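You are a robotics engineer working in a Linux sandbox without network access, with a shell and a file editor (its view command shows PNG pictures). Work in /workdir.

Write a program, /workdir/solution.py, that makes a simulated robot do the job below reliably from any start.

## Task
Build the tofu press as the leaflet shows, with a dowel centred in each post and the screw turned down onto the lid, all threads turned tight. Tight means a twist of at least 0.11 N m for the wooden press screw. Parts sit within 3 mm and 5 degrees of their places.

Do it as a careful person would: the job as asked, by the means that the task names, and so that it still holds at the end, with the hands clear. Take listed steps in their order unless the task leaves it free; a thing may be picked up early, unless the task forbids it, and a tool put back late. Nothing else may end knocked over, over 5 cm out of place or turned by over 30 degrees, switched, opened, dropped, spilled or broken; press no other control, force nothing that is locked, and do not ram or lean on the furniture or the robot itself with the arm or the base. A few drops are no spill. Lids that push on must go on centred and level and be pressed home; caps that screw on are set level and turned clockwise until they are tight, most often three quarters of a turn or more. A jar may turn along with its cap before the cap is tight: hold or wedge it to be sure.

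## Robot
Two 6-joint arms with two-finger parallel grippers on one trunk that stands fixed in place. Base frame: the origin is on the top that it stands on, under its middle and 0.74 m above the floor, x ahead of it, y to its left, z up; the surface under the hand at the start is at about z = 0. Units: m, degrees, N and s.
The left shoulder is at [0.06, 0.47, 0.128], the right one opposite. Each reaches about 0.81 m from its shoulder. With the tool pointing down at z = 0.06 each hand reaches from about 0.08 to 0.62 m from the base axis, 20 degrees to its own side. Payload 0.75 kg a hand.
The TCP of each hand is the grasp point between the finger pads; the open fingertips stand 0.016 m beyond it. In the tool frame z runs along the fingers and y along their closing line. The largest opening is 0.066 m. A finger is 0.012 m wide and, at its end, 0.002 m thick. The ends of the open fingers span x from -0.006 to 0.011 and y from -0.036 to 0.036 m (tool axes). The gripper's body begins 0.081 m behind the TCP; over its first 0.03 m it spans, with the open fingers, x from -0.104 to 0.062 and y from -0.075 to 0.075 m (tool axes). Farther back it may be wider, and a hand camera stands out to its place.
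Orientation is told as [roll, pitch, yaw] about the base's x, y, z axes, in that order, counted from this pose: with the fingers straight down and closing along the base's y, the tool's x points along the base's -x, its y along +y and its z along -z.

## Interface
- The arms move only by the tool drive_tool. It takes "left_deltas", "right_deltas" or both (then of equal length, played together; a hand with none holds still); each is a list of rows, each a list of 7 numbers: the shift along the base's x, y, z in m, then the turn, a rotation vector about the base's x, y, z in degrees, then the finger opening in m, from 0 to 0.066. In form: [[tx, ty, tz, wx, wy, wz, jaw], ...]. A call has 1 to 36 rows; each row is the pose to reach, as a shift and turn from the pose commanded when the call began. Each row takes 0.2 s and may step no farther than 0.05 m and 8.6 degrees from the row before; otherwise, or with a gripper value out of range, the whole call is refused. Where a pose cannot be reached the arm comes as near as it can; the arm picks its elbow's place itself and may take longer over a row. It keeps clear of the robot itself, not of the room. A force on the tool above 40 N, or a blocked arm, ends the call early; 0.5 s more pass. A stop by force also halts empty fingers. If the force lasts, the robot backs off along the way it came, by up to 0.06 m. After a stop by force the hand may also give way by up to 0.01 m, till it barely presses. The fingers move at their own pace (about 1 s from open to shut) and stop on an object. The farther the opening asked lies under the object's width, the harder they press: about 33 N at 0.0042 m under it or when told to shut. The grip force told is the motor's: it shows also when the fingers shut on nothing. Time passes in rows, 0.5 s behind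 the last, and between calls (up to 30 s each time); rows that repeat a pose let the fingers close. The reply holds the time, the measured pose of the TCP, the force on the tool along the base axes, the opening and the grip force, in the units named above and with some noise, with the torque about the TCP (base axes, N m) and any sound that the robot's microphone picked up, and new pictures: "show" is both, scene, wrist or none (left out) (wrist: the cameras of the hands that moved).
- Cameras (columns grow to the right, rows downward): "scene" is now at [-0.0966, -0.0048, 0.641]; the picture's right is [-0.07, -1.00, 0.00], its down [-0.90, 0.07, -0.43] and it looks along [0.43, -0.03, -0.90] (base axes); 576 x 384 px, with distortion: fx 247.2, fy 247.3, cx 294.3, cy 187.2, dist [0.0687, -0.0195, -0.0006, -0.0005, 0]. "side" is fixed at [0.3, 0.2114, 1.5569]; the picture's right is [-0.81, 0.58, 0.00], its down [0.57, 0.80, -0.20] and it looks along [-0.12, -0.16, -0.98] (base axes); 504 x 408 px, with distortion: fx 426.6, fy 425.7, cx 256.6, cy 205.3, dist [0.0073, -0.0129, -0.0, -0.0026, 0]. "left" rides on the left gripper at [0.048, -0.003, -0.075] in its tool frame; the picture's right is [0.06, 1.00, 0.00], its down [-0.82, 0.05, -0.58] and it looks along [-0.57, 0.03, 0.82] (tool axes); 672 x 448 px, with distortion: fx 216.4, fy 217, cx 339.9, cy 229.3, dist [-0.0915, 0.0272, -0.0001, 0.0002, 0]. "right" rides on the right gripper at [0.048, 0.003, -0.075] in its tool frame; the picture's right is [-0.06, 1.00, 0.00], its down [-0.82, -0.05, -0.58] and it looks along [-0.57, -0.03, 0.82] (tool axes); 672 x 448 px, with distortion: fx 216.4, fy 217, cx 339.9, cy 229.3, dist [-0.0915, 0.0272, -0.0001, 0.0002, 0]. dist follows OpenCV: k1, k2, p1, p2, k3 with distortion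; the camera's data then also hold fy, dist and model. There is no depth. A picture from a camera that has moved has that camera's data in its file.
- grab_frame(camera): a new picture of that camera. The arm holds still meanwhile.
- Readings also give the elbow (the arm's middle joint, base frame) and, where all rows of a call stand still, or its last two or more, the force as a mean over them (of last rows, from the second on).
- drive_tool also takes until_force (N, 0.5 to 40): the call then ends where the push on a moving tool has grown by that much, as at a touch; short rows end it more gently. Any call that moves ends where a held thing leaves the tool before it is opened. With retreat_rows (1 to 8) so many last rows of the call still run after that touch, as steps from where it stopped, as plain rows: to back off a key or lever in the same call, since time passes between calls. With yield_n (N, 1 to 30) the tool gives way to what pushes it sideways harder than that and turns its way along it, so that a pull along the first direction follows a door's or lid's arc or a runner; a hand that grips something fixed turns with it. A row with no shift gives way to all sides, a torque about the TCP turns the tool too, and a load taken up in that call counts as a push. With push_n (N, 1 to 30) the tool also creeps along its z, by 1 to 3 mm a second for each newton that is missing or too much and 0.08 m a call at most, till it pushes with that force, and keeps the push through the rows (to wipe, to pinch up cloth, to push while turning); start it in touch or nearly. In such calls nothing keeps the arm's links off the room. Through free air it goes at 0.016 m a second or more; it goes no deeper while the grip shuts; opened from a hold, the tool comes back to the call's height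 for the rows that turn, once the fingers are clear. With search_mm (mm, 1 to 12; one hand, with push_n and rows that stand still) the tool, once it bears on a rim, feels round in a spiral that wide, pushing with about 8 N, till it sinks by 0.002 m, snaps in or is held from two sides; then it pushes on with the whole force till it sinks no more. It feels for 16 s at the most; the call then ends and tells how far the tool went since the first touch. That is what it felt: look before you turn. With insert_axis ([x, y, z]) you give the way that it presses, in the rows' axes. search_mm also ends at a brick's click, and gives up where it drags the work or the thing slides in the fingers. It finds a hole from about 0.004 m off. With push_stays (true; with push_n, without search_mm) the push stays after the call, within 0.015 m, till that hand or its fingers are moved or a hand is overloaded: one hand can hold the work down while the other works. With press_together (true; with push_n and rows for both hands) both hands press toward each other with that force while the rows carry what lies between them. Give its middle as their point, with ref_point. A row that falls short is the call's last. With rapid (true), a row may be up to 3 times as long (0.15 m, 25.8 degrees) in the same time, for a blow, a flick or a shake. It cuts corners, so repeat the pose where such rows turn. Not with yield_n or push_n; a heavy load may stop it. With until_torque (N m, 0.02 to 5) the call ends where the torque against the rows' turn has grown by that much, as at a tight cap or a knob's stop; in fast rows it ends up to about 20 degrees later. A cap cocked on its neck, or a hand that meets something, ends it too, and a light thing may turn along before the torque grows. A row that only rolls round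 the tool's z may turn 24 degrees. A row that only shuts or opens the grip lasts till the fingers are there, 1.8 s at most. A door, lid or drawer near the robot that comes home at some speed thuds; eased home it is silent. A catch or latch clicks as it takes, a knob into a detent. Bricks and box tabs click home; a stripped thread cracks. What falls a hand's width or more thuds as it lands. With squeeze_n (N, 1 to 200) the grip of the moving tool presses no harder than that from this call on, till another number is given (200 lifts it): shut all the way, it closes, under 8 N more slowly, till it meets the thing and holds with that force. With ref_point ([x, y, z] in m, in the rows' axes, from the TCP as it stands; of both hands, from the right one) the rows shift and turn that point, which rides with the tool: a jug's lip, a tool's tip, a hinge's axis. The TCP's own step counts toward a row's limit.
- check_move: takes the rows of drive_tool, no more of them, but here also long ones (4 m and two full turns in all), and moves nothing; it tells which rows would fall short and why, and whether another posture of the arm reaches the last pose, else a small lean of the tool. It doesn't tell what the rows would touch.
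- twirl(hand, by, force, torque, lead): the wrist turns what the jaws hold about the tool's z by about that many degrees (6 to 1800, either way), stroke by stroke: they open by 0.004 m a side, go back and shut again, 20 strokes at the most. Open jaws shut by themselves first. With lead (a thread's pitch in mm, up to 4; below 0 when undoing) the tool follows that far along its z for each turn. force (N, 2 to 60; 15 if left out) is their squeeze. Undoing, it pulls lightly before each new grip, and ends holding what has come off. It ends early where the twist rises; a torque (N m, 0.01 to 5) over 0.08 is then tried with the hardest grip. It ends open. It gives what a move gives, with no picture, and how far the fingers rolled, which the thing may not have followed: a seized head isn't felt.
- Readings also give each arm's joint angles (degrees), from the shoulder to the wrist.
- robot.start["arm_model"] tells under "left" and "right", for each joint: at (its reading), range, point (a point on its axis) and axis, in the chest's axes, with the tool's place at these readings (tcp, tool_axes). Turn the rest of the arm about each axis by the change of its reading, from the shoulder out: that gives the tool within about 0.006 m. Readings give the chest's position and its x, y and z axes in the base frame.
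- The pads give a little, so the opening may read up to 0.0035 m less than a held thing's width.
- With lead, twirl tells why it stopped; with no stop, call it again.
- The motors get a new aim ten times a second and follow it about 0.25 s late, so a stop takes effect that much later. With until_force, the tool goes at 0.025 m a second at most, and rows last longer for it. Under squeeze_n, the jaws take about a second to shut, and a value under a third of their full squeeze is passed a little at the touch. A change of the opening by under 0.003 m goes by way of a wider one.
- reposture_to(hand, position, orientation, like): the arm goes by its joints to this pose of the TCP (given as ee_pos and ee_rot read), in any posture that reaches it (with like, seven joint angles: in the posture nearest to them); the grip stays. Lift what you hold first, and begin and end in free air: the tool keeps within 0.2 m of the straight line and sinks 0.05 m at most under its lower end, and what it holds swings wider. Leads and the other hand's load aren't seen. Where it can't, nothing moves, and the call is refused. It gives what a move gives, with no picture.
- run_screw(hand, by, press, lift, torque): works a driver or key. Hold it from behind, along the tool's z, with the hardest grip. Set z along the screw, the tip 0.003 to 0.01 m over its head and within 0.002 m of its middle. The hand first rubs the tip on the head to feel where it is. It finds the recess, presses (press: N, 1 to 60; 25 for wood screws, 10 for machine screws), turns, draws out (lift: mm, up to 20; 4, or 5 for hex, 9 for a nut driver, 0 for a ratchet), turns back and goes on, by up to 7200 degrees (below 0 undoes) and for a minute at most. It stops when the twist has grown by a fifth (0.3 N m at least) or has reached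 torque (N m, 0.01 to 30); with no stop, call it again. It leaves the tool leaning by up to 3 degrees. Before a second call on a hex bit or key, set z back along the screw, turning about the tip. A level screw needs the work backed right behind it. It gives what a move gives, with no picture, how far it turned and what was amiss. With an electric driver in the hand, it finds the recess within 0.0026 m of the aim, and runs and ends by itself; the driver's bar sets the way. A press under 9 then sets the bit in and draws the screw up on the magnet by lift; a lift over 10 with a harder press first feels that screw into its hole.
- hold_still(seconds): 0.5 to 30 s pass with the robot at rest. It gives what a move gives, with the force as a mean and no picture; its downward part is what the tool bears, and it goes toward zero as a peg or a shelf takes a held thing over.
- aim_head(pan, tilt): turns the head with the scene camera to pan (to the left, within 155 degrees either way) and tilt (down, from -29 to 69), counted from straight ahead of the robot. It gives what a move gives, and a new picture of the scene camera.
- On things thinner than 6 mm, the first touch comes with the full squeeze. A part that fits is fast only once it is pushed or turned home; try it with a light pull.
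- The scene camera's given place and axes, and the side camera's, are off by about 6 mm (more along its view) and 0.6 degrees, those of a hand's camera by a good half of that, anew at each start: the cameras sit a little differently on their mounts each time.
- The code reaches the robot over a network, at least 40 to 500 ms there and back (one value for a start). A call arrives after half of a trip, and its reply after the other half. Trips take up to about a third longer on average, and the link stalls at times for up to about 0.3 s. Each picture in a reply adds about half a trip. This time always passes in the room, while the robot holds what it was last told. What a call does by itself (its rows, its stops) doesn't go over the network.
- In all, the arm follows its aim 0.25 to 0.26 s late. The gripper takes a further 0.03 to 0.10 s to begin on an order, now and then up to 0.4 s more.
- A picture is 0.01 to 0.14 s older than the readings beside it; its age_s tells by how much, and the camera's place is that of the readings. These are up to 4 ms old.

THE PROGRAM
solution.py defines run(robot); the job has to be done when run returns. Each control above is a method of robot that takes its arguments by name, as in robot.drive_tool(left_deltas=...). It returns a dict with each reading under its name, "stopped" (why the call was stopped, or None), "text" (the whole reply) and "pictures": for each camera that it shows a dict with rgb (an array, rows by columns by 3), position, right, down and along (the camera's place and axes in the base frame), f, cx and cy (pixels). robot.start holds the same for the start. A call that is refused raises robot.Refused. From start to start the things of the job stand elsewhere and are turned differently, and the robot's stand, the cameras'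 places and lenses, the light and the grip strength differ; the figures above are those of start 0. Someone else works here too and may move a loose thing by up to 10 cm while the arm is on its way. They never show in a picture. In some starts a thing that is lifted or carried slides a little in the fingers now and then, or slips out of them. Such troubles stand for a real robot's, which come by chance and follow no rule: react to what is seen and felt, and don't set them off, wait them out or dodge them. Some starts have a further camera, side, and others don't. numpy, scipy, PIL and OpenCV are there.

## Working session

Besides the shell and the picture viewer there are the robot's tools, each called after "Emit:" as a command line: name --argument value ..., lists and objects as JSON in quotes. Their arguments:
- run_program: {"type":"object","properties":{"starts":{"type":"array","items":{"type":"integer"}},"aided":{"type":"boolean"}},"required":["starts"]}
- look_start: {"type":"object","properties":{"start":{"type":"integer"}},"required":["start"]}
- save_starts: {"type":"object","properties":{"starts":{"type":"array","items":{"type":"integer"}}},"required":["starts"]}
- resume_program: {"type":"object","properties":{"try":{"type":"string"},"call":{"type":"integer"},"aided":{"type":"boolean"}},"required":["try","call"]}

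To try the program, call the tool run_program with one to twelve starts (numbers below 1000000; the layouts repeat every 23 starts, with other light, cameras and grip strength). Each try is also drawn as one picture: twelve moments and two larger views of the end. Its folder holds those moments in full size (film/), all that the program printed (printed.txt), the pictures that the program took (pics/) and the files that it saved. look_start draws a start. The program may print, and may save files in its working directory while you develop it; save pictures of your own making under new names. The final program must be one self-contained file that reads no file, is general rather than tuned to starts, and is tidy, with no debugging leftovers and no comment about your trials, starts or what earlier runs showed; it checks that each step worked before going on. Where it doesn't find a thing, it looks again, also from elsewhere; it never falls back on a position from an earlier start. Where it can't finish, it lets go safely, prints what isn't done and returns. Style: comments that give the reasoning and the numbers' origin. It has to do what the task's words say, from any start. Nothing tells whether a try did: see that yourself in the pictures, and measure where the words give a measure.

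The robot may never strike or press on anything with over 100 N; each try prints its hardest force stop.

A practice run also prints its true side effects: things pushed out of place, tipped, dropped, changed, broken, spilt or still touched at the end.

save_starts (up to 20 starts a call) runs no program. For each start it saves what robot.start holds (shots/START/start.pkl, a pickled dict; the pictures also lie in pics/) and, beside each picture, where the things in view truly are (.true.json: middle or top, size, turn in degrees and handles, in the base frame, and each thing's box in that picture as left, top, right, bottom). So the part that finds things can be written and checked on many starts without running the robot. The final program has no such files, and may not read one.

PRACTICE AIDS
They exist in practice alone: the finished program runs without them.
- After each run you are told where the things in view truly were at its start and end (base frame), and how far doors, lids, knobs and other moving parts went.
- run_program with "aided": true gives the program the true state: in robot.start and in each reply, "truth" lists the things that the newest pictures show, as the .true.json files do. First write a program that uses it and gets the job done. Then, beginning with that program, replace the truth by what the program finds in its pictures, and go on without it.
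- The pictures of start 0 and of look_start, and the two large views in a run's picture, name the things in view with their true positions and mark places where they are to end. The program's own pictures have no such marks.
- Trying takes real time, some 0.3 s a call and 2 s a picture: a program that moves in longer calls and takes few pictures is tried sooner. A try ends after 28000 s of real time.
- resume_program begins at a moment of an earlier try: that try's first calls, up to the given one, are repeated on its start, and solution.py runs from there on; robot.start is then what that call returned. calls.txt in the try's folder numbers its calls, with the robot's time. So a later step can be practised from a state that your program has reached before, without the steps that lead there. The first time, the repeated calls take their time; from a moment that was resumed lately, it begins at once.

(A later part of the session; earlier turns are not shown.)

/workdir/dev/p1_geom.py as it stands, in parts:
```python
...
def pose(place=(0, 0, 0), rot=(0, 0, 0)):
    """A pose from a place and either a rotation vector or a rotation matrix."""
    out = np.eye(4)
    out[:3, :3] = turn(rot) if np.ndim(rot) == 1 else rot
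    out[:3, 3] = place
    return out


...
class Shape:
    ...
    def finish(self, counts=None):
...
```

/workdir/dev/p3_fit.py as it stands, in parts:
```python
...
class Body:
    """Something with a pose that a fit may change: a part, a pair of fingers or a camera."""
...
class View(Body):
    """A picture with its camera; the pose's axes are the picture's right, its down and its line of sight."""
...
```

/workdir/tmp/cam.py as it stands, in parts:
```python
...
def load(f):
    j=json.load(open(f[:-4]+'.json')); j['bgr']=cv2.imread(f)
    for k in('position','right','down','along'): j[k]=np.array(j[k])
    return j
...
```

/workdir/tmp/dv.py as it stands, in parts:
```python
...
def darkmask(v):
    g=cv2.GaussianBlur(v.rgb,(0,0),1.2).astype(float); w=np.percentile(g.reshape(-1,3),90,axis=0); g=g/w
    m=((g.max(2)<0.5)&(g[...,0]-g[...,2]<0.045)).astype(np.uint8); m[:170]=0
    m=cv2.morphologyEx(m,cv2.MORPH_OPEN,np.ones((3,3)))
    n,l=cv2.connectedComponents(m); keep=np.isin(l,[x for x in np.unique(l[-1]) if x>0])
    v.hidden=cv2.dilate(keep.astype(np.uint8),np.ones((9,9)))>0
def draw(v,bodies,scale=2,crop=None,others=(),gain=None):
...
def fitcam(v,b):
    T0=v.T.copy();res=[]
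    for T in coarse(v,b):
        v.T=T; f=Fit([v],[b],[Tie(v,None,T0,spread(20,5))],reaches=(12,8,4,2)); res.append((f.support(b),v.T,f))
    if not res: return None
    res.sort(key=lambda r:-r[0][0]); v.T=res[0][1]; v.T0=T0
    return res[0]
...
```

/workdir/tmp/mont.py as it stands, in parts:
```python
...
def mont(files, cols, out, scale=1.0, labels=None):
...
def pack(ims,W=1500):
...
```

```bash
cd /workdir && cat dev/k0.py dev/x5.py tmp/dv.py tmp/mont.py
```

```text
import numpy as np, pickle, time, os
from scipy.spatial.transform import Rotation as Rot
R0=np.diag([-1.,1,-1])
def rpy(r,p,y): return Rot.from_euler('xyz',[r,p,y],degrees=True).as_matrix()@R0
L1,L2,L3,A0=0.30594,0.3,0.1997,np.arctan2(0.06,0.3)
def Rx(a): return Rot.from_rotvec([a,0,0]).as_matrix()
def Ry(a): return Rot.from_rotvec([0,a,0]).as_matrix()
def Rz(a): return Rot.from_rotvec([0,0,a]).as_matrix()
E=np.array([[0,0,1.],[0,1,0],[-1,0,0]])
SH={'left':np.array([0.0598,0.4699,0.1281]),'right':np.array([0.0598,-0.4701,0.1281])}
def fk(h,q):
    A=Rz(q[0]); p=SH[h]+A@Ry(q[1]+A0)@[0,0,L1]
    F=A@Ry(q[1]+q[2]-np.pi/2); p=p+F@[L2,0,0]
    R=F@Rx(q[3])@Ry(q[4])@Rx(q[5])@E
    return p+R[:,2]*L3,R
def ik(h,p,R):
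    w=p-R[:,2]*L3-SH[h]; q0=np.arctan2(w[1],w[0]); r=np.hypot(w[0],w[1]); d=np.linalg.norm(w)
    a=np.arccos(np.clip((L1*L1+d*d-L2*L2)/(2*L1*d),-1,1)); b=np.arccos(np.clip((L1*L1+L2*L2-d*d)/(2*L1*L2),-1,1))
    q1=np.arctan2(r,w[2])-a-A0; q2=np.pi-b+A0
    M=(Rz(q0)@Ry(q1+q2-np.pi/2)).T@R@E.T
    return np.array([q0,q1,q2,np.arctan2(M[1,0],-M[2,0]),np.arccos(np.clip(M[0,0],-1,1)),np.arctan2(M[0,1],M[0,2])])
LOG=[]
class A:
    def __init__(s,robot,h):
        s.r=robot;s.h=h;st=robot.start
        s.p=np.array(st[h+'_ee_pos']);s.R=rpy(*st[h+'_ee_rot']);s.j=0.066
    def rows(s,poses,tag='',**kw):
        rows=[[float(x) for x in [*(p-s.p),*Rot.from_matrix(R@s.R.T).as_rotvec(degrees=True),s.j]] for p,R in poses]
        o=s.r.drive_tool(**{s.h+'_deltas':rows},**kw)
        s.p,s.R=poses[-1]; s.o=o
        if np.linalg.norm(s.p-o[s.h+'_ee_pos'])>0.03 or o['stopped']:
            print(o['text'][-400:]); s.p=np.array(o[s.h+'_ee_pos']); s.R=rpy(*o[s.h+'_ee_rot'])
        s.q=ik(s.h,np.array(o[s.h+'_ee_pos']),rpy(*o[s.h+'_ee_rot']))
        LOG.append(dict(h=s.h,tag=tag,qc=ik(s.h,s.p,s.R),q=s.q,o=o))
        return o
    def go(s,p,R,j=None,step=0.04,**kw):
        if j is not None:s.j=j
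        d=np.array(p)-s.p;w=Rot.from_matrix(R@s.R.T).as_rotvec()
        n=int(max(1,np.ceil(np.linalg.norm(d)/step),np.ceil(np.linalg.norm(w)/0.12)))
        P=[(s.p+d*k/n,Rot.from_rotvec(w*k/n).as_matrix()@s.R) for k in range(1,n+1)]
        return s.rows(P+[P[-1]],**kw)
    def look(s,t,d,pitch,yaw,ang=14,up=0.28,roll=0):
        R=rpy(roll,pitch,yaw); v=R@np.array([-np.sin(np.radians(ang)),0,np.cos(np.radians(ang))])
        p=np.array(t)-v*d-R@np.array([0.048,0,-0.075])
        if up: s.go([s.p[0],s.p[1],max(up,s.p[2])],s.R); s.go([p[0],p[1],max(up,p[2])],R)
        return s.go(p,R,show='wrist',tag='pic')
def save(): pickle.dump(LOG,open('log.pkl','wb'))
def jgo(a,p,R,**kw):
    q0=ik(a.h,a.p,a.R);q1=ik(a.h,np.array(p),R)
    n=int(max(2,np.ceil(np.abs(q1-q0).max()/0.065)))
    P=[fk(a.h,q0+(q1-q0)*k/n) for k in range(1,n+1)]+[(np.array(p),R)]
    while len(P)>34: a.rows(P[:30]);P=P[30:]
    return a.rows(P,**kw)
def run(robot):
    L=A(robot,'left');R=A(robot,'right')
    L.R=rpy(0,0,0);R.R=rpy(0,0,0)
    def pic(a,tag):
        o=robot.grab_frame(camera=a.h); o.pop('truth',None); LOG.append(dict(h=a.h,tag=tag,o=o))
    def fine(a,p,Rm,j):
        a.go(p,Rm,j); a.go(a.p+(np.array(p)-a.o[a.h+'_ee_pos']),Rm)
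    def show(a,b,name,p,yaw,op,zc,d=0.17,yaws=(0,45,90),zt=0.24):
        Rm=rpy(0,0,yaw); p=np.array(p); up=np.array([p[0],p[1],0.3])
        jgo(a,up,Rm); a.go(up,Rm,op); fine(a,p,Rm,op); pic(a,name+' pre'); a.j=0; a.rows([(a.p,a.R)]*6); print(name,a.o[a.h+'_gripper_width'],a.o[a.h+'_finger_force']); pic(a,name+' shut')
        p1=a.p.copy(); a.go(up,Rm); pic(a,name+' up')
        s=1 if a is L else -1; c=np.array([0.3,0.07*s,zt])
        for k,y in enumerate(yaws):
            jgo(a,c,rpy(0,0,-s*(y-25)))
            if k==0:
                Rb=rpy(0,-65,s*62); v=Rb@np.array([-np.sin(0.24),0,np.cos(0.24)])
                jgo(b,c+[0,0,zc]-v*d-Rb@np.array([0.048,0,-0.075]),Rb)
            pic(b,name+' side')
        jgo(b,[0.38,-s*0.35,0.3],rpy(0,0,0))
        jgo(a,up,Rm); a.go(p1+[0,0,0.004],Rm); a.j=op; a.rows([(a.p,a.R)]*5); a.go(up,Rm,op)
        jgo(a,[0.38,s*0.35,0.3],rpy(0,0,0))
    jgo(L,[0.38,0.35,0.3],rpy(0,0,0)); jgo(R,[0.38,-0.35,0.3],rpy(0,0,0))
    for j in (0.066,0.044,0.026,0.012,0.0):
        R.j=j; R.rows([(R.p,R.R)]*5); pic(R,'fingers')
    show(R,L,'post',[0.126,-0.216,0.158],21,0.06,-0.07,0.19,zt=0.27)
    show(R,L,'screw',[0.439,-0.29,0.083],0,0.066,-0.035,0.14,(0,30))
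    show(R,L,'dowel',[0.357,-0.282,0.028],-2,0.04,0,0.15,(0,))
    show(R,L,'beam',[0.271,-0.309,0.036],88,0.066,0,0.21,(0,30))
    show(L,R,'long',[0.363,0.395,0.062],-114,0.04,-0.02,0.16,(0,30))
    show(L,R,'short',[0.307,0.43,0.058],-114,0.04,-0.02,0.16,(0,30))
    show(L,R,'lid',[0.289,0.226,0.075],-26,0.066,-0.03,0.17,(0,45,90))
    Rm=rpy(0,0,7); jgo(R,[0.257,-0.041,0.2],Rm); R.go([0.257,-0.041,0.1],Rm,0.0); fine(R,[0.257,-0.041,0.042],Rm,0); pic(R,'notch')
    for k in range(5): o=R.go(R.p+[0,0.02,0],Rm); print(o['right_ee_pos'],o['right_contact_force'])
    R.go(R.p+[0,0,0.15],Rm)
    for l in LOG: l['o'].pop('truth',None)
    save()
import sys,pickle,glob,json,time
sys.path.insert(0,'/workdir/tmp')
from mont import *
for f in ('p1_geom','shapes_par','p3_fit'): exec(open(f'/workdir/dev/{f}.py').read())
PIXEL_ORIGIN=0.0
np.set_printoptions(precision=2,suppress=True,linewidth=200)
def loadview(f):
    j=json.load(open(f[:-4]+'.json')); j['rgb']=cv2.imread(f)[...,::-1]
    v=View(j); v.name=f
    if 'left' in f or 'right' in f: darkmask(v); v.centre+=[-.4,-2]; v.focal-=[1.7,1.2]
    return v
def darkmask(v):
    g=cv2.GaussianBlur(v.rgb,(0,0),1.2).astype(float); w=np.percentile(g.reshape(-1,3),90,axis=0); g=g/w
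    m=((g.max(2)<0.5)&(g[...,0]-g[...,2]<0.045)).astype(np.uint8); m[:170]=0
    m=cv2.morphologyEx(m,cv2.MORPH_OPEN,np.ones((3,3)))
    n,l=cv2.connectedComponents(m); keep=np.isin(l,[x for x in np.unique(l[-1]) if x>0])
    v.hidden=cv2.dilate(keep.astype(np.uint8),np.ones((9,9)))>0
def draw(v,bodies,scale=2,crop=None,others=(),gain=None):
    im=v.rgb[...,::-1]; im=cv2.convertScaleAbs(im,alpha=gain or 230/np.percentile(im,99))
    im=cv2.resize(im,None,fx=scale,fy=scale,interpolation=cv2.INTER_CUBIC); allp=[]
    for b in bodies:
        e=Edges(v,b,list(bodies)+list(others),2)
        if not len(e.index): continue
        w=e.match(0.9)[1]/e.share; allp.append(e.pixels)
        for p,k in zip(e.pixels,w): cv2.circle(im,tuple(int(x) for x in ((p+0.5)*scale-0.5)*16),14,(0,255,0) if k>0.4 else (255,0,255),-1,cv2.LINE_AA,4)
    if crop and allp:
        P=np.vstack(allp); lo=np.maximum(P.min(0)-crop,0)*scale; hi=(P.max(0)+crop)*scale
        im=im[int(lo[1]):int(hi[1]),int(lo[0]):int(hi[0])]
    return im
def truthT(t): return pose(t['centre'],Z*t['yaw']*DEG)
def coarse(v,b,rng=30,move='cam'):
    # image-shift search on oriented gradients
    g=cv2.GaussianBlur(v.rgb,(0,0),1.5).astype(np.float32)
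    gx=cv2.Sobel(g,cv2.CV_32F,1,0)/8; gy=cv2.Sobel(g,cv2.CV_32F,0,1)/8; L=g.mean(2)+30
    best=[];T0=v.T.copy()
    for rz in (-4,-2,0,2,4):
        v.T=T0@pose(rot=Z*rz*DEG); e=Edges(v,b,[b],1)
        if len(e.index)<10: v.T=T0; return []
        k=slice(None,None,max(1,len(e.index)//250))
        S=np.array([(i,j) for i in range(-rng,rng+1,3) for j in range(-rng,rng+1,3)])
        P=e.pixels[k][None]+S[:,None]; n=e.normals[k]
        d=v.at(gx,P)*n[:,0,None]+v.at(gy,P)*n[:,1,None]
        sc=(np.minimum(np.linalg.norm(d,axis=-1)/v.at(L,P)/0.06,1)*~v.at(v.hidden,P)).mean(1)
        for i in np.argsort(-sc)[:3]: best.append((sc[i],rz,S[i]))
    best.sort(key=lambda x:-x[0]); v.T=T0
    return [T0@pose(rot=Z*rz*DEG)@pose(rot=[s[1]/v.focal[0]*.9,-s[0]/v.focal[0]*.9,0]) for _,rz,s in best[:5]]
def fitcam(v,b):
    T0=v.T.copy();res=[]
    for T in coarse(v,b):
        v.T=T; f=Fit([v],[b],[Tie(v,None,T0,spread(20,5))],reaches=(12,8,4,2)); res.append((f.support(b),v.T,f))
    if not res: return None
    res.sort(key=lambda r:-r[0][0]); v.T=res[0][1]; v.T0=T0
    return res[0]
def refine(fn,G,names,obs,rounds=(4,3,2,2),prior=3.0,others=None,quiet=False):
    """obs: list of (view, body); cameras move freely, dims are solved jointly"""
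    G=dict(G);G0_=dict(G); counts=fn(G).finish().counts
    for reach in rounds:
        sh=fn(G).finish(counts); D=[]
        for n in names:
            g=dict(G);g[n]+=0.01;D.append((fn(g).finish(counts).points-sh.points)/0.01)
        D=np.array(D); H=np.eye(len(names))/prior**2; bb=np.array([(G0_[n]-G[n])/prior**2 for n in names])
        for v,b in obs:
            b.shape=sh
            f=Fit([v],[b],[Tie(v,None,v.T.copy(),spread(10,3))],others=getattr(v,'others',()),reaches=(reach,))
            if not f.edges: continue
            e=f.edges[0]; r,w,s,P=e.match(max(0.8,reach*0.35))
            A=np.einsum('knj,nj->nk',D[:,e.index]@b.T[:3,:3].T,s); C=np.c_[s,np.cross(P-b.T[:3,3],s)]
            Ci=np.linalg.inv(C.T@(w[:,None]*C)+np.diag(1/spread(5,2)**2)); AC=A.T@(w[:,None]*C)
            H+=A.T@(w[:,None]*A)-AC@Ci@AC.T; bb+=A.T@(w*r)-AC@Ci@(C.T@(w*r))
        d=np.linalg.solve(H,bb)
        for n,x in zip(names,d): G[n]+=x
    sd=np.sqrt(np.diag(np.linalg.inv(H)))
    if not quiet: print(', '.join(f'{n}={G[n]:.2f}({s:.2f})' for n,s in zip(names,sd)))
    return G
import cv2, numpy as np, sys
def mont(files, cols, out, scale=1.0, labels=None):
    ims=[cv2.imread(f) if isinstance(f,str) else f for f in files]
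    ims=[cv2.resize(i,None,fx=scale,fy=scale,interpolation=cv2.INTER_CUBIC if scale>1 else cv2.INTER_AREA) for i in ims]
    h=max(i.shape[0] for i in ims); w=max(i.shape[1] for i in ims)
    rows=(len(ims)+cols-1)//cols
    M=np.zeros((rows*h,cols*w,3),np.uint8)
    for k,i in enumerate(ims):
        if labels: cv2.putText(i,str(labels[k]),(5,18),0,0.6,(0,255,255),2)
        M[k//cols*h:k//cols*h+i.shape[0],k%cols*w:k%cols*w+i.shape[1]]=i
    cv2.imwrite(out,M)
def pack(ims,W=1500):
    rows=[];cur=[];w=0
    for i in ims:
        if w+i.shape[1]>W and cur: rows.append(cur);cur=[];w=0
        cur.append(i);w+=i.shape[1]
    rows.append(cur); H=sum(max(i.shape[0] for i in r) for r in rows); M=np.zeros((H,max(sum(i.shape[1] for i in r) for r in rows),3),np.uint8); y=0
    for r in rows:
        x=0
        for i in r: M[y:y+i.shape[0],x:x+i.shape[1]]=i; x+=i.shape[1]
        y+=max(i.shape[0] for i in r)
    return M
```

View /workdir/start0/pics/000_scene.png

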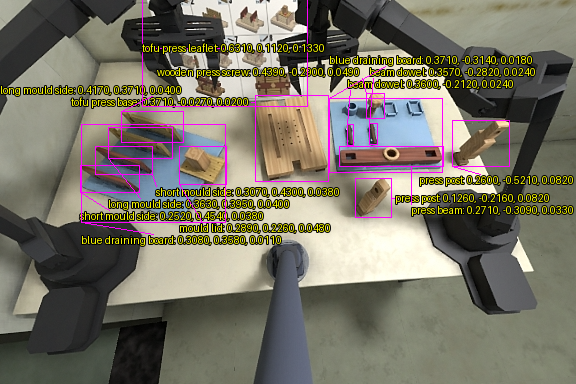

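```bash
cd /workdir && cat > tmp/u1.py <<'E'
exec(open('/workdir/tmp/dv.py').read())
L=pickle.load(open('runs/008_start0/log.pkl','rb'))
ims=[];lab=[]
for i,l in enumerate(L):
    p=l['o'].get('pictures',{})
    if l['h'] in p and l['tag']:
        print(i,l['tag'],l['h'],l['o'].get(l['h']+'_gripper_width'))
        if 'side' in l['tag']:
            im=p[l['h']]['rgb'][...,::-1]; im=cv2.convertScaleAbs(im,alpha=230/np.percentile(im,99))
            ims.append(im[0:260,170:510].copy());lab.append(f"{i} {l['tag']}")
mont(ims,4,'tmp/a.png',1.4,lab)
E
python3 tmp/u1.py; python3 -c "
import pickle
s=pickle.load(open('/workdir/shots/0/start.pkl','rb'))
print(s.keys()); print(s['pictures']['left'].keys())
"; cat shots/0/pics/*side.true.json | head -c 2500
```

```text
3 fingers right None
5 fingers right None
7 fingers right None
9 fingers right None
11 fingers right None
16 post pre right None
18 post shut right None
20 post up right None
23 post side left None
25 post side left None
27 post side left None
38 screw pre right None
40 screw shut right None
42 screw up right None
45 screw side left None
47 screw side left None
58 dowel pre right None
60 dowel shut right None
62 dowel up right None
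65 dowel side left None
76 beam pre right None
78 beam shut right None
80 beam up right None
84 beam side left None
86 beam side left None
97 long pre left None
99 long shut left None
101 long up left None
105 long side right None
107 long side right None
120 short pre left None
122 short shut left None
124 short up left None
128 short side right None
130 short side right None
143 lid pre left None
145 lid shut left None
147 lid up left None
150 lid side right None
152 lid side right None
154 lid side right None
165 notch right None
dict_keys(['stopped', 'text', 'time_s', 'left_ee_pos', 'left_ee_rot', 'left_contact_force', 'left_wrist_torque', 'left_gripper_width', 'left_finger_force', 'left_joint angles', 'left_elbow', 'right_ee_pos', 'right_ee_rot', 'right_contact_force', 'right_wrist_torque', 'right_gripper_width', 'right_finger_force', 'right_joint angles', 'right_elbow', 'chest position', 'chest axes', 'head pan, tilt', 'pictures', 'arm_model'])
dict_keys(['position', 'right', 'down', 'along', 'f', 'cx', 'cy', 'fy', 'dist', 'model', 'age_s', 'rgb'])
{"time_s": 0.0, "things": [{"name": "tofu press base", "centre": [0.371, -0.027, 0.02], "size": [0.26, 0.17, 0.04], "yaw": 7.0, "tilt": 0, "foot_top_z": [0.0, 0.04], "box": [158, 205, 244, 290]}, {"name": "long mould side", "centre": [0.417, 0.371, 0.04], "size": [0.16, 0.01, 0.06], "yaw": -114.0, "tilt": 0, "foot_top_z": [0.01, 0.07], "box": [249, 325, 261, 376]}, {"name": "short mould side", "centre": [0.307, 0.43, 0.038], "size": [0.13, 0.01, 0.055], "yaw": -114.0, "tilt": 0, "foot_top_z": [0.01, 0.065], "box": [285, 324, 298, 366]}, {"name": "press post", "centre": [0.26, -0.521, 0.082], "size": [0.026, 0.04, 0.164], "yaw": 94.0, "tilt": 0, "foot_top_z": [0.0, 0.164], "box": [139, 105, 160, 133]}, {"name": "beam dowel",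 "centre": [0.36, -0.212, 0.024], "size": [0.012, 0.074, 0.012], "yaw": -92.0, "tilt": 10, "foot_top_z": [0.017, 0.031]}, {"name": "long mould side", "centre": [0.363, 0.395, 0.04], "size": [0.16, 0.01, 0.06], "yaw": -114.0, "tilt": 0, "foot_top_z": [0.01, 0.07], "box": [266, 321, 279, 372]}, {"name": "short mould side", "centre": [0.252, 0.454, 0.038], "size": [0.13, 0.01, 0.055], "yaw": -114.0, "tilt": 0, "foot_top_z": [0.01, 0.065], "box": [302, 321, 315, 362]}, {"name": "press post", "centre": [0.126, -0.216, 0.082], "size": [0.026, 0.04, 0.164], "yaw": 21.0, "tilt": 0, "foot_top_z": [0.0, 0.164], "box": [219, 152, 235, 175]}, {"name": "beam dowel", "centre": [0.357, -0.282, 0.024], "size": [0.012, 0.074, 0.012], "yaw": -92.0, "tilt": 10, "foot_top_z": [0.017, 0.031], "box": [157, 183, 173, 195]}, {"name": "mould lid", "centre": [0.289, 0.226, 0.048], "size": [0.107, 0.077, 0.075], "yaw": -116.0, "tilt": 0, "foot_top_z": [0.01, 0.085], "box": [252, 290, 274, 309]}, {"name": "press beam", "centre": [0.271, -0.309, 0.033], "size": [0.28, 0.044, 0.03], "yaw": -92.0, "tilt": 0, "foot_top_z": [0.018, 0.048], "box": [157, 136, 206, 204]}, {"name": "wooden press screw", "centre": [0.439, -0.29, 0.049], "size": [0.044, 0.044, 0.078], "yaw": 90.0, "tilt": 0, "foot_top_z": [0.01, 0.088], "box": [135, 190, 150, 203]}, {"name": "blue draining board", "centre": [0.371, -0.314, 0.018], "size": [0.3, 0.26, 0.036], "yaw": -92.0, "tilt": 0, "foot_top_z": [0.0, 0.036], "box": [109, 136, 210, 234]}, {"name": "blue draining board", "centre": [0.308, 0.358, 0.011], "size": [0.3, 0.26, 0.022], "yaw": -114.0, "tilt": 0, "foot_top_z": [0.0, 0.022], "box": [235, 277, 324, 379]}, {"name": "tofu press leaflet", "centre": [0.631, 0.112, 0.133], "size": [0.42, 0
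```

View /workdir/tmp/a.png

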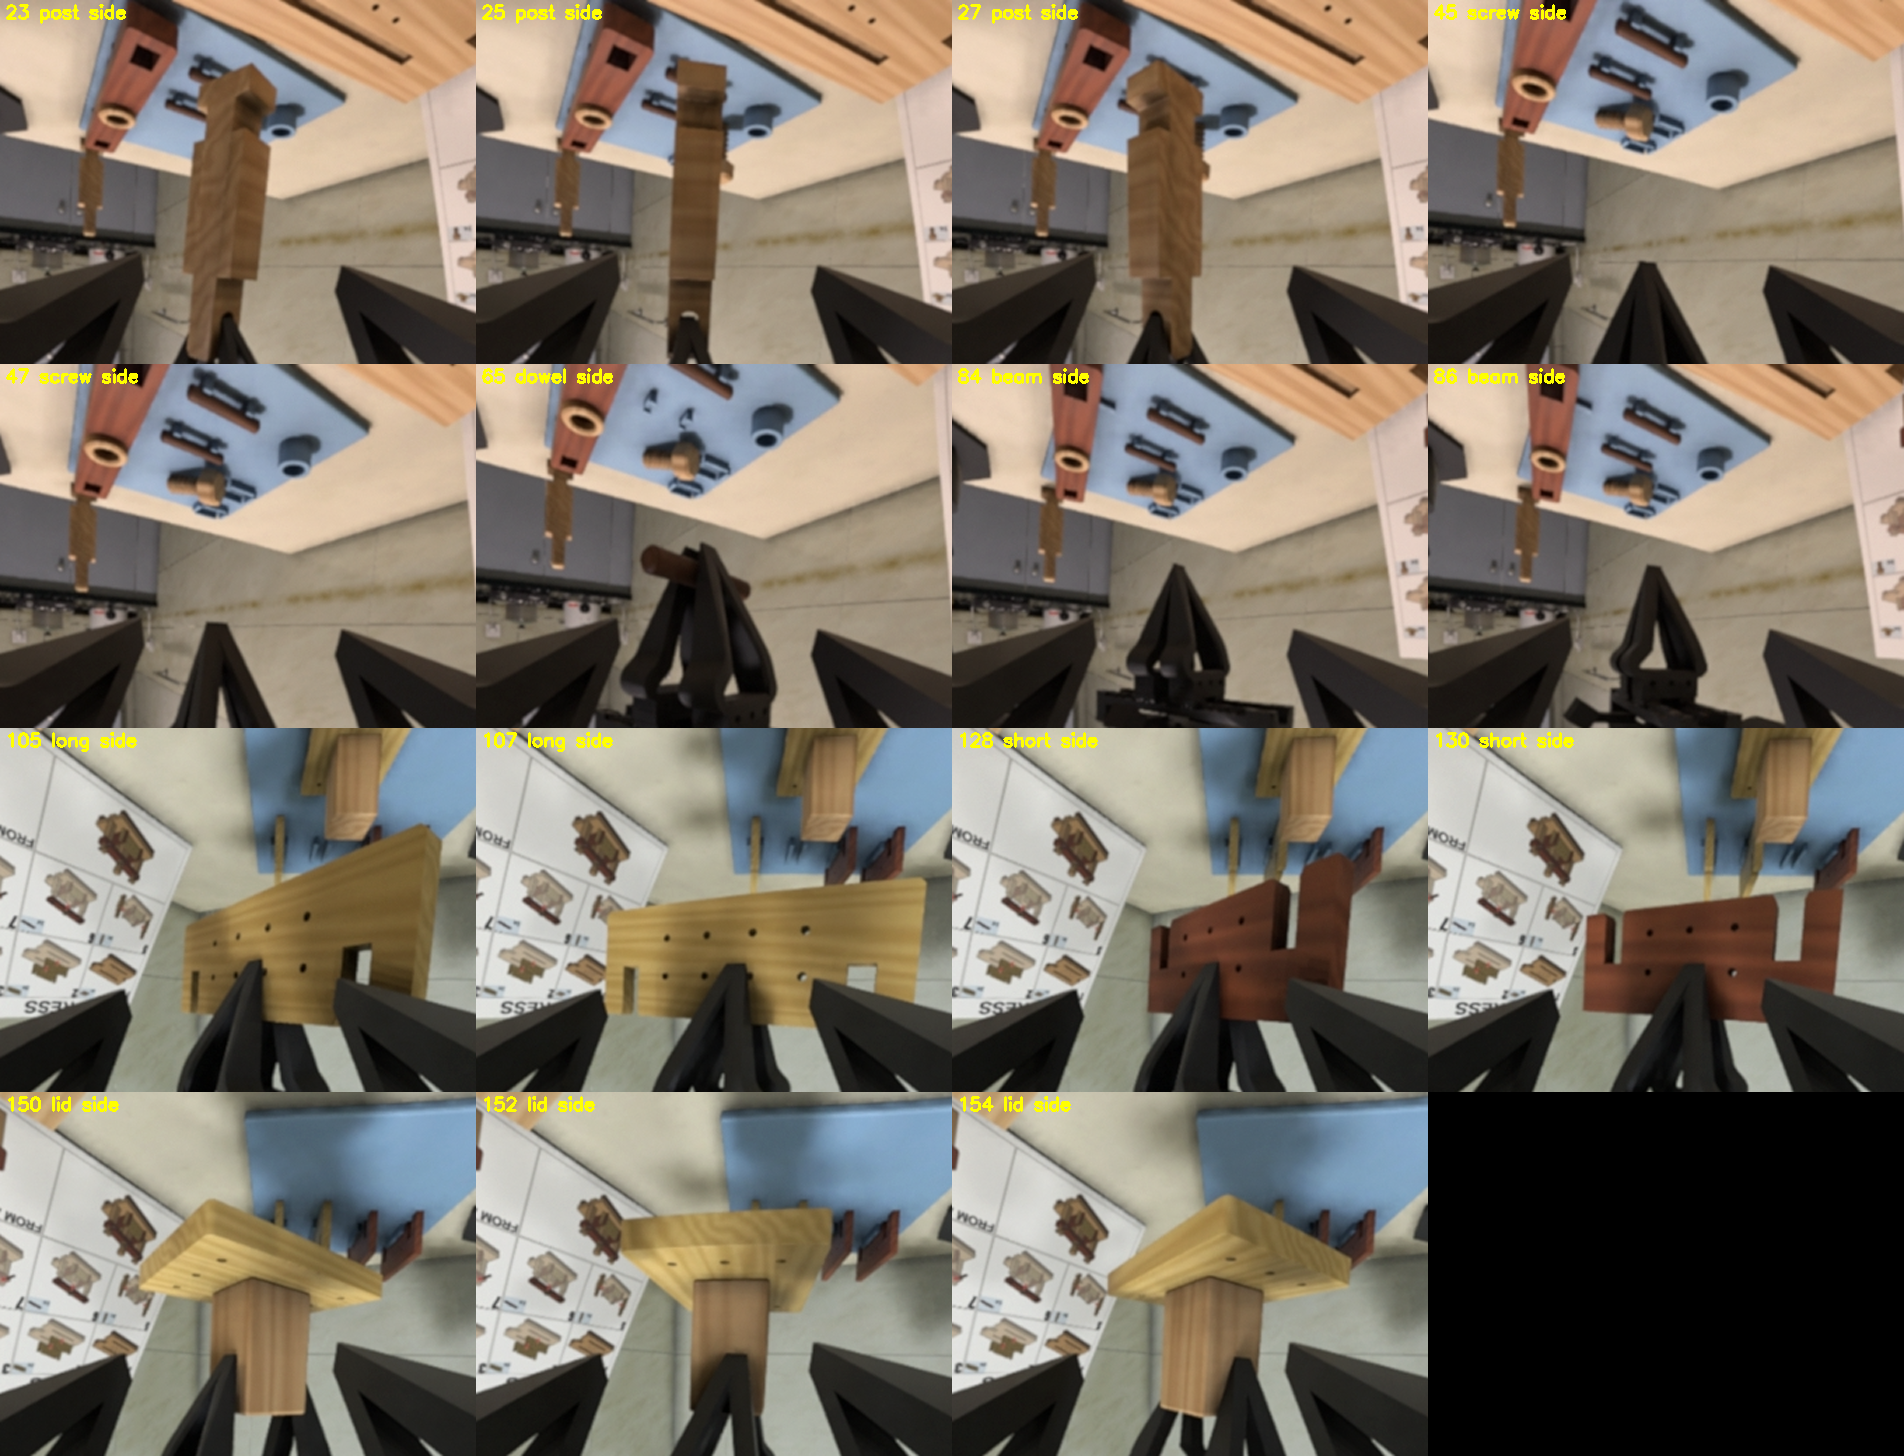

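```bash
cd /workdir && cat > tmp/u2.py <<'E'
exec(open('/workdir/tmp/dv.py').read())
L=pickle.load(open('runs/008_start0/log.pkl','rb'))
def im(i):
    l=L[i]; m=l['o']['pictures'][l['h']]['rgb'][...,::-1]; return cv2.convertScaleAbs(m,alpha=240/np.percentile(m,99))
g=lambda m:(255*(m/255.)**0.7).astype(np.uint8)
I=[23,25,27]
mont([g(im(i))[30:290,270:400][::-1,::-1].copy() for i in I],3,'tmp/a.png',4)
I=[16,20,38,40,58,62,76,78,97,101,143,147]
mont([g(im(i))[40:400,120:560].copy() for i in I],4,'tmp/b.png',1.0,[L[i]['tag'] for i in I])
E
python3 tmp/u2.py
```

```text
(no output)
```

View /workdir/tmp/a.png

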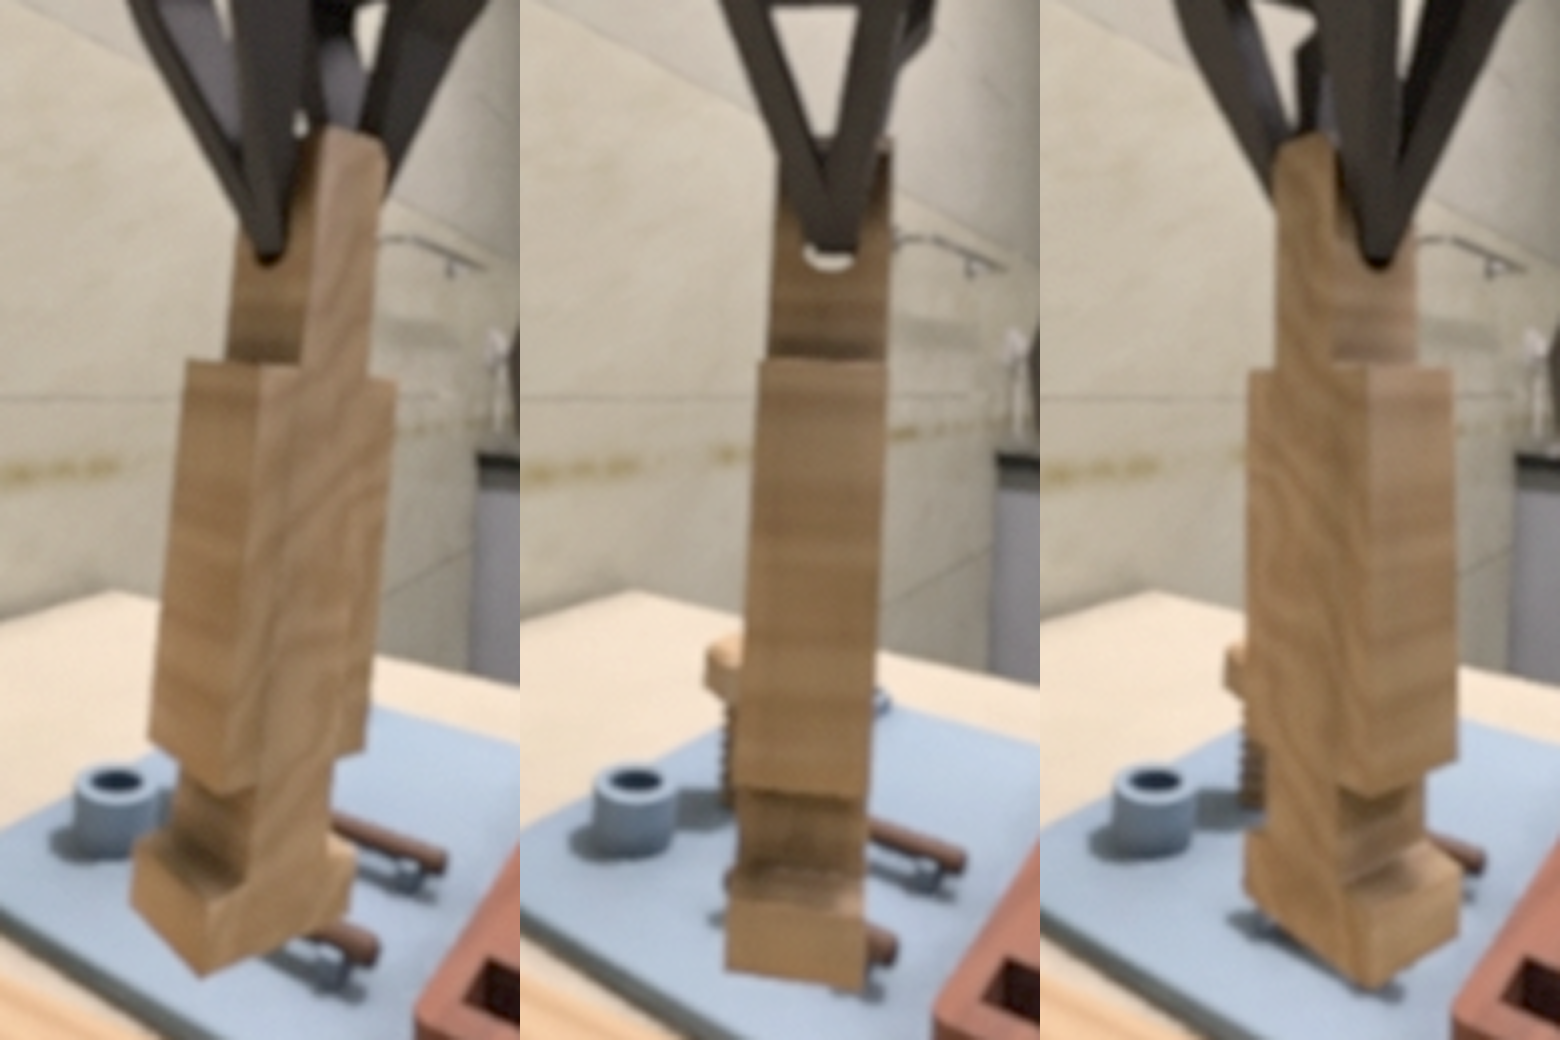

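View /workdir/tmp/b.png

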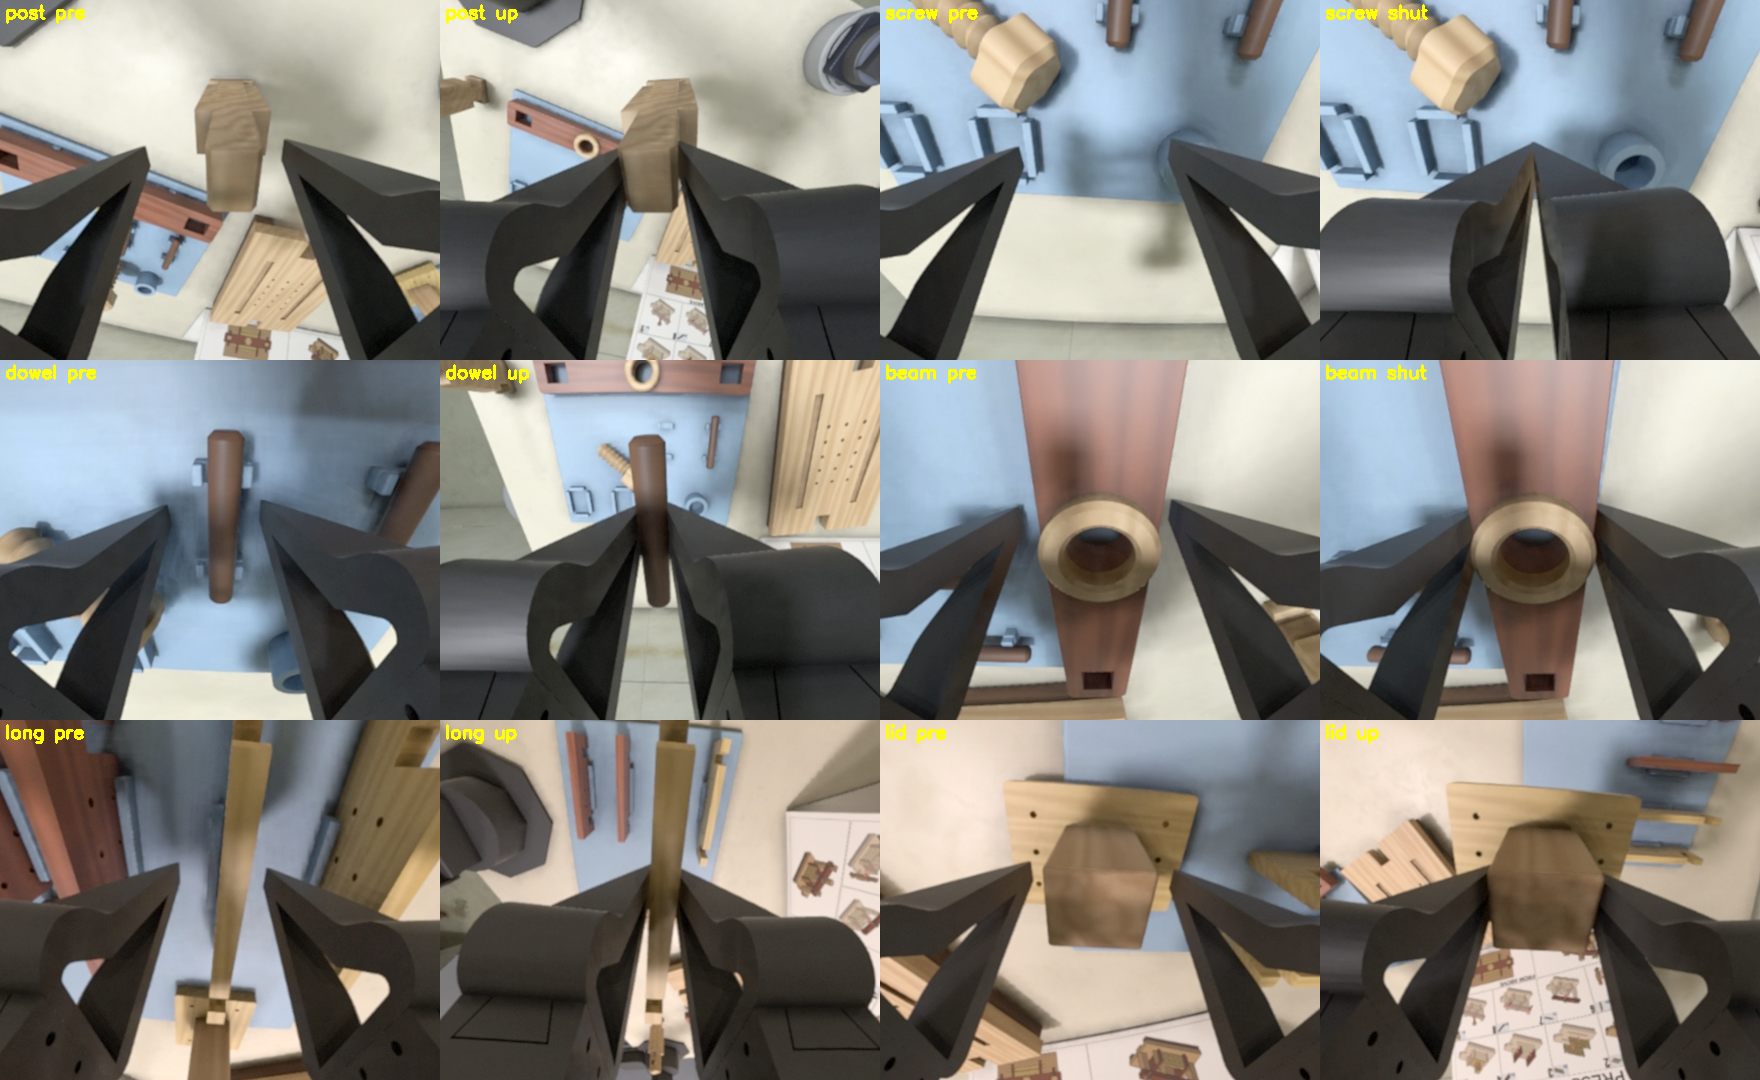

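```bash
cd /workdir && cat > tmp/u3.py <<'E'
exec(open('/workdir/tmp/dv.py').read())
L=pickle.load(open('runs/008_start0/log.pkl','rb'))
R0=np.diag([-1.,1,-1])
def tool(o,h): return pose(o[h+'_ee_pos'],Rotation.from_euler('xyz',o[h+'_ee_rot'],degrees=True).as_matrix()@R0)
def view(i):
    l=L[i]; v=View(l['o']['pictures'][l['h']]); darkmask(v); v.centre+=[-.4,-2]; v.focal-=[1.7,1.2]; return v
def lasttool(i,h):
    while h+'_ee_pos' not in L[i]['o']: i-=1
    return tool(L[i]['o'],h)
TR={'post':([0.126,-0.216,0.082],21,post_shape,'right',18,[16,20,23,25,27]),
'long':([0.363,0.395,0.04],-114,long_shape,'left',99,[97,101,105,107]),
'short':([0.307,0.43,0.0375],-114,short_shape,'left',122,[120,124,128,130]),
'lid':([0.289,0.226,0.0475],-116,lid_shape,'left',145,[143,147,150,152,154]),
'beam':([0.271,-0.309,0.033],-92,beam_shape,'right',78,[76,78]),
'dowel':([0.357,-0.282,0.024],-92,dowel_shape,'right',60,[58,62,65])}
def getobs(G,name):
    c,y,fn,h,ish,I=TR[name]; T=pose(c,Z*y*DEG); inhand=inv(lasttool(ish,h))@T; obs=[]
    for i in I:
        v=view(i); b=Body(lasttool(i,h)@inhand,fn(G).finish()); r=fitcam(v,b); print(name,i,r and np.round(r[0],2)); obs.append((v,b))
    return obs
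if __name__=='__main__':
    G=dict(G0); G.update(p_f=-70,p_s=-46,p_sh=36,p_hz=62,l_nw=6,s_nw=6,d_t=12,d_b=20)
    ims=[];O={}
    for n in TR:
        O[n]=getobs(G,n)
        ims+=[draw(v,[b],2,crop=10) for v,b in O[n] ]
    cv2.imwrite('tmp/a.png',pack(ims,1900))
E
python3 tmp/u3.py
```

```text
post 16 [  0.82 138.31]
post 20 [  0.86 113.94]
post 23 [  0.81 211.19]
post 25 [  0.72 141.58]
post 27 [  0.76 202.28]
long 97 [  0.98 116.82]
long 101 [  0.95 101.74]
long 105 [  0.91 136.57]
long 107 [  0.94 140.71]
short 120 [ 0.99 63.  ]
short 124 [ 0.96 75.69]
short 128 [  0.9  129.08]
short 130 [  0.93 134.24]
lid 143 [  0.58 239.83]
lid 147 [  0.64 200.31]
lid 150 [  0.76 239.87]
lid 152 [  0.74 171.87]
lid 154 [  0.66 232.3 ]
beam 76 [  0.74 203.25]
beam 78 [  0.76 198.93]
dowel 58 [ 0.55 51.29]
dowel 62 [ 0.8 41.3]
dowel 65 [ 0.8  62.37]
```

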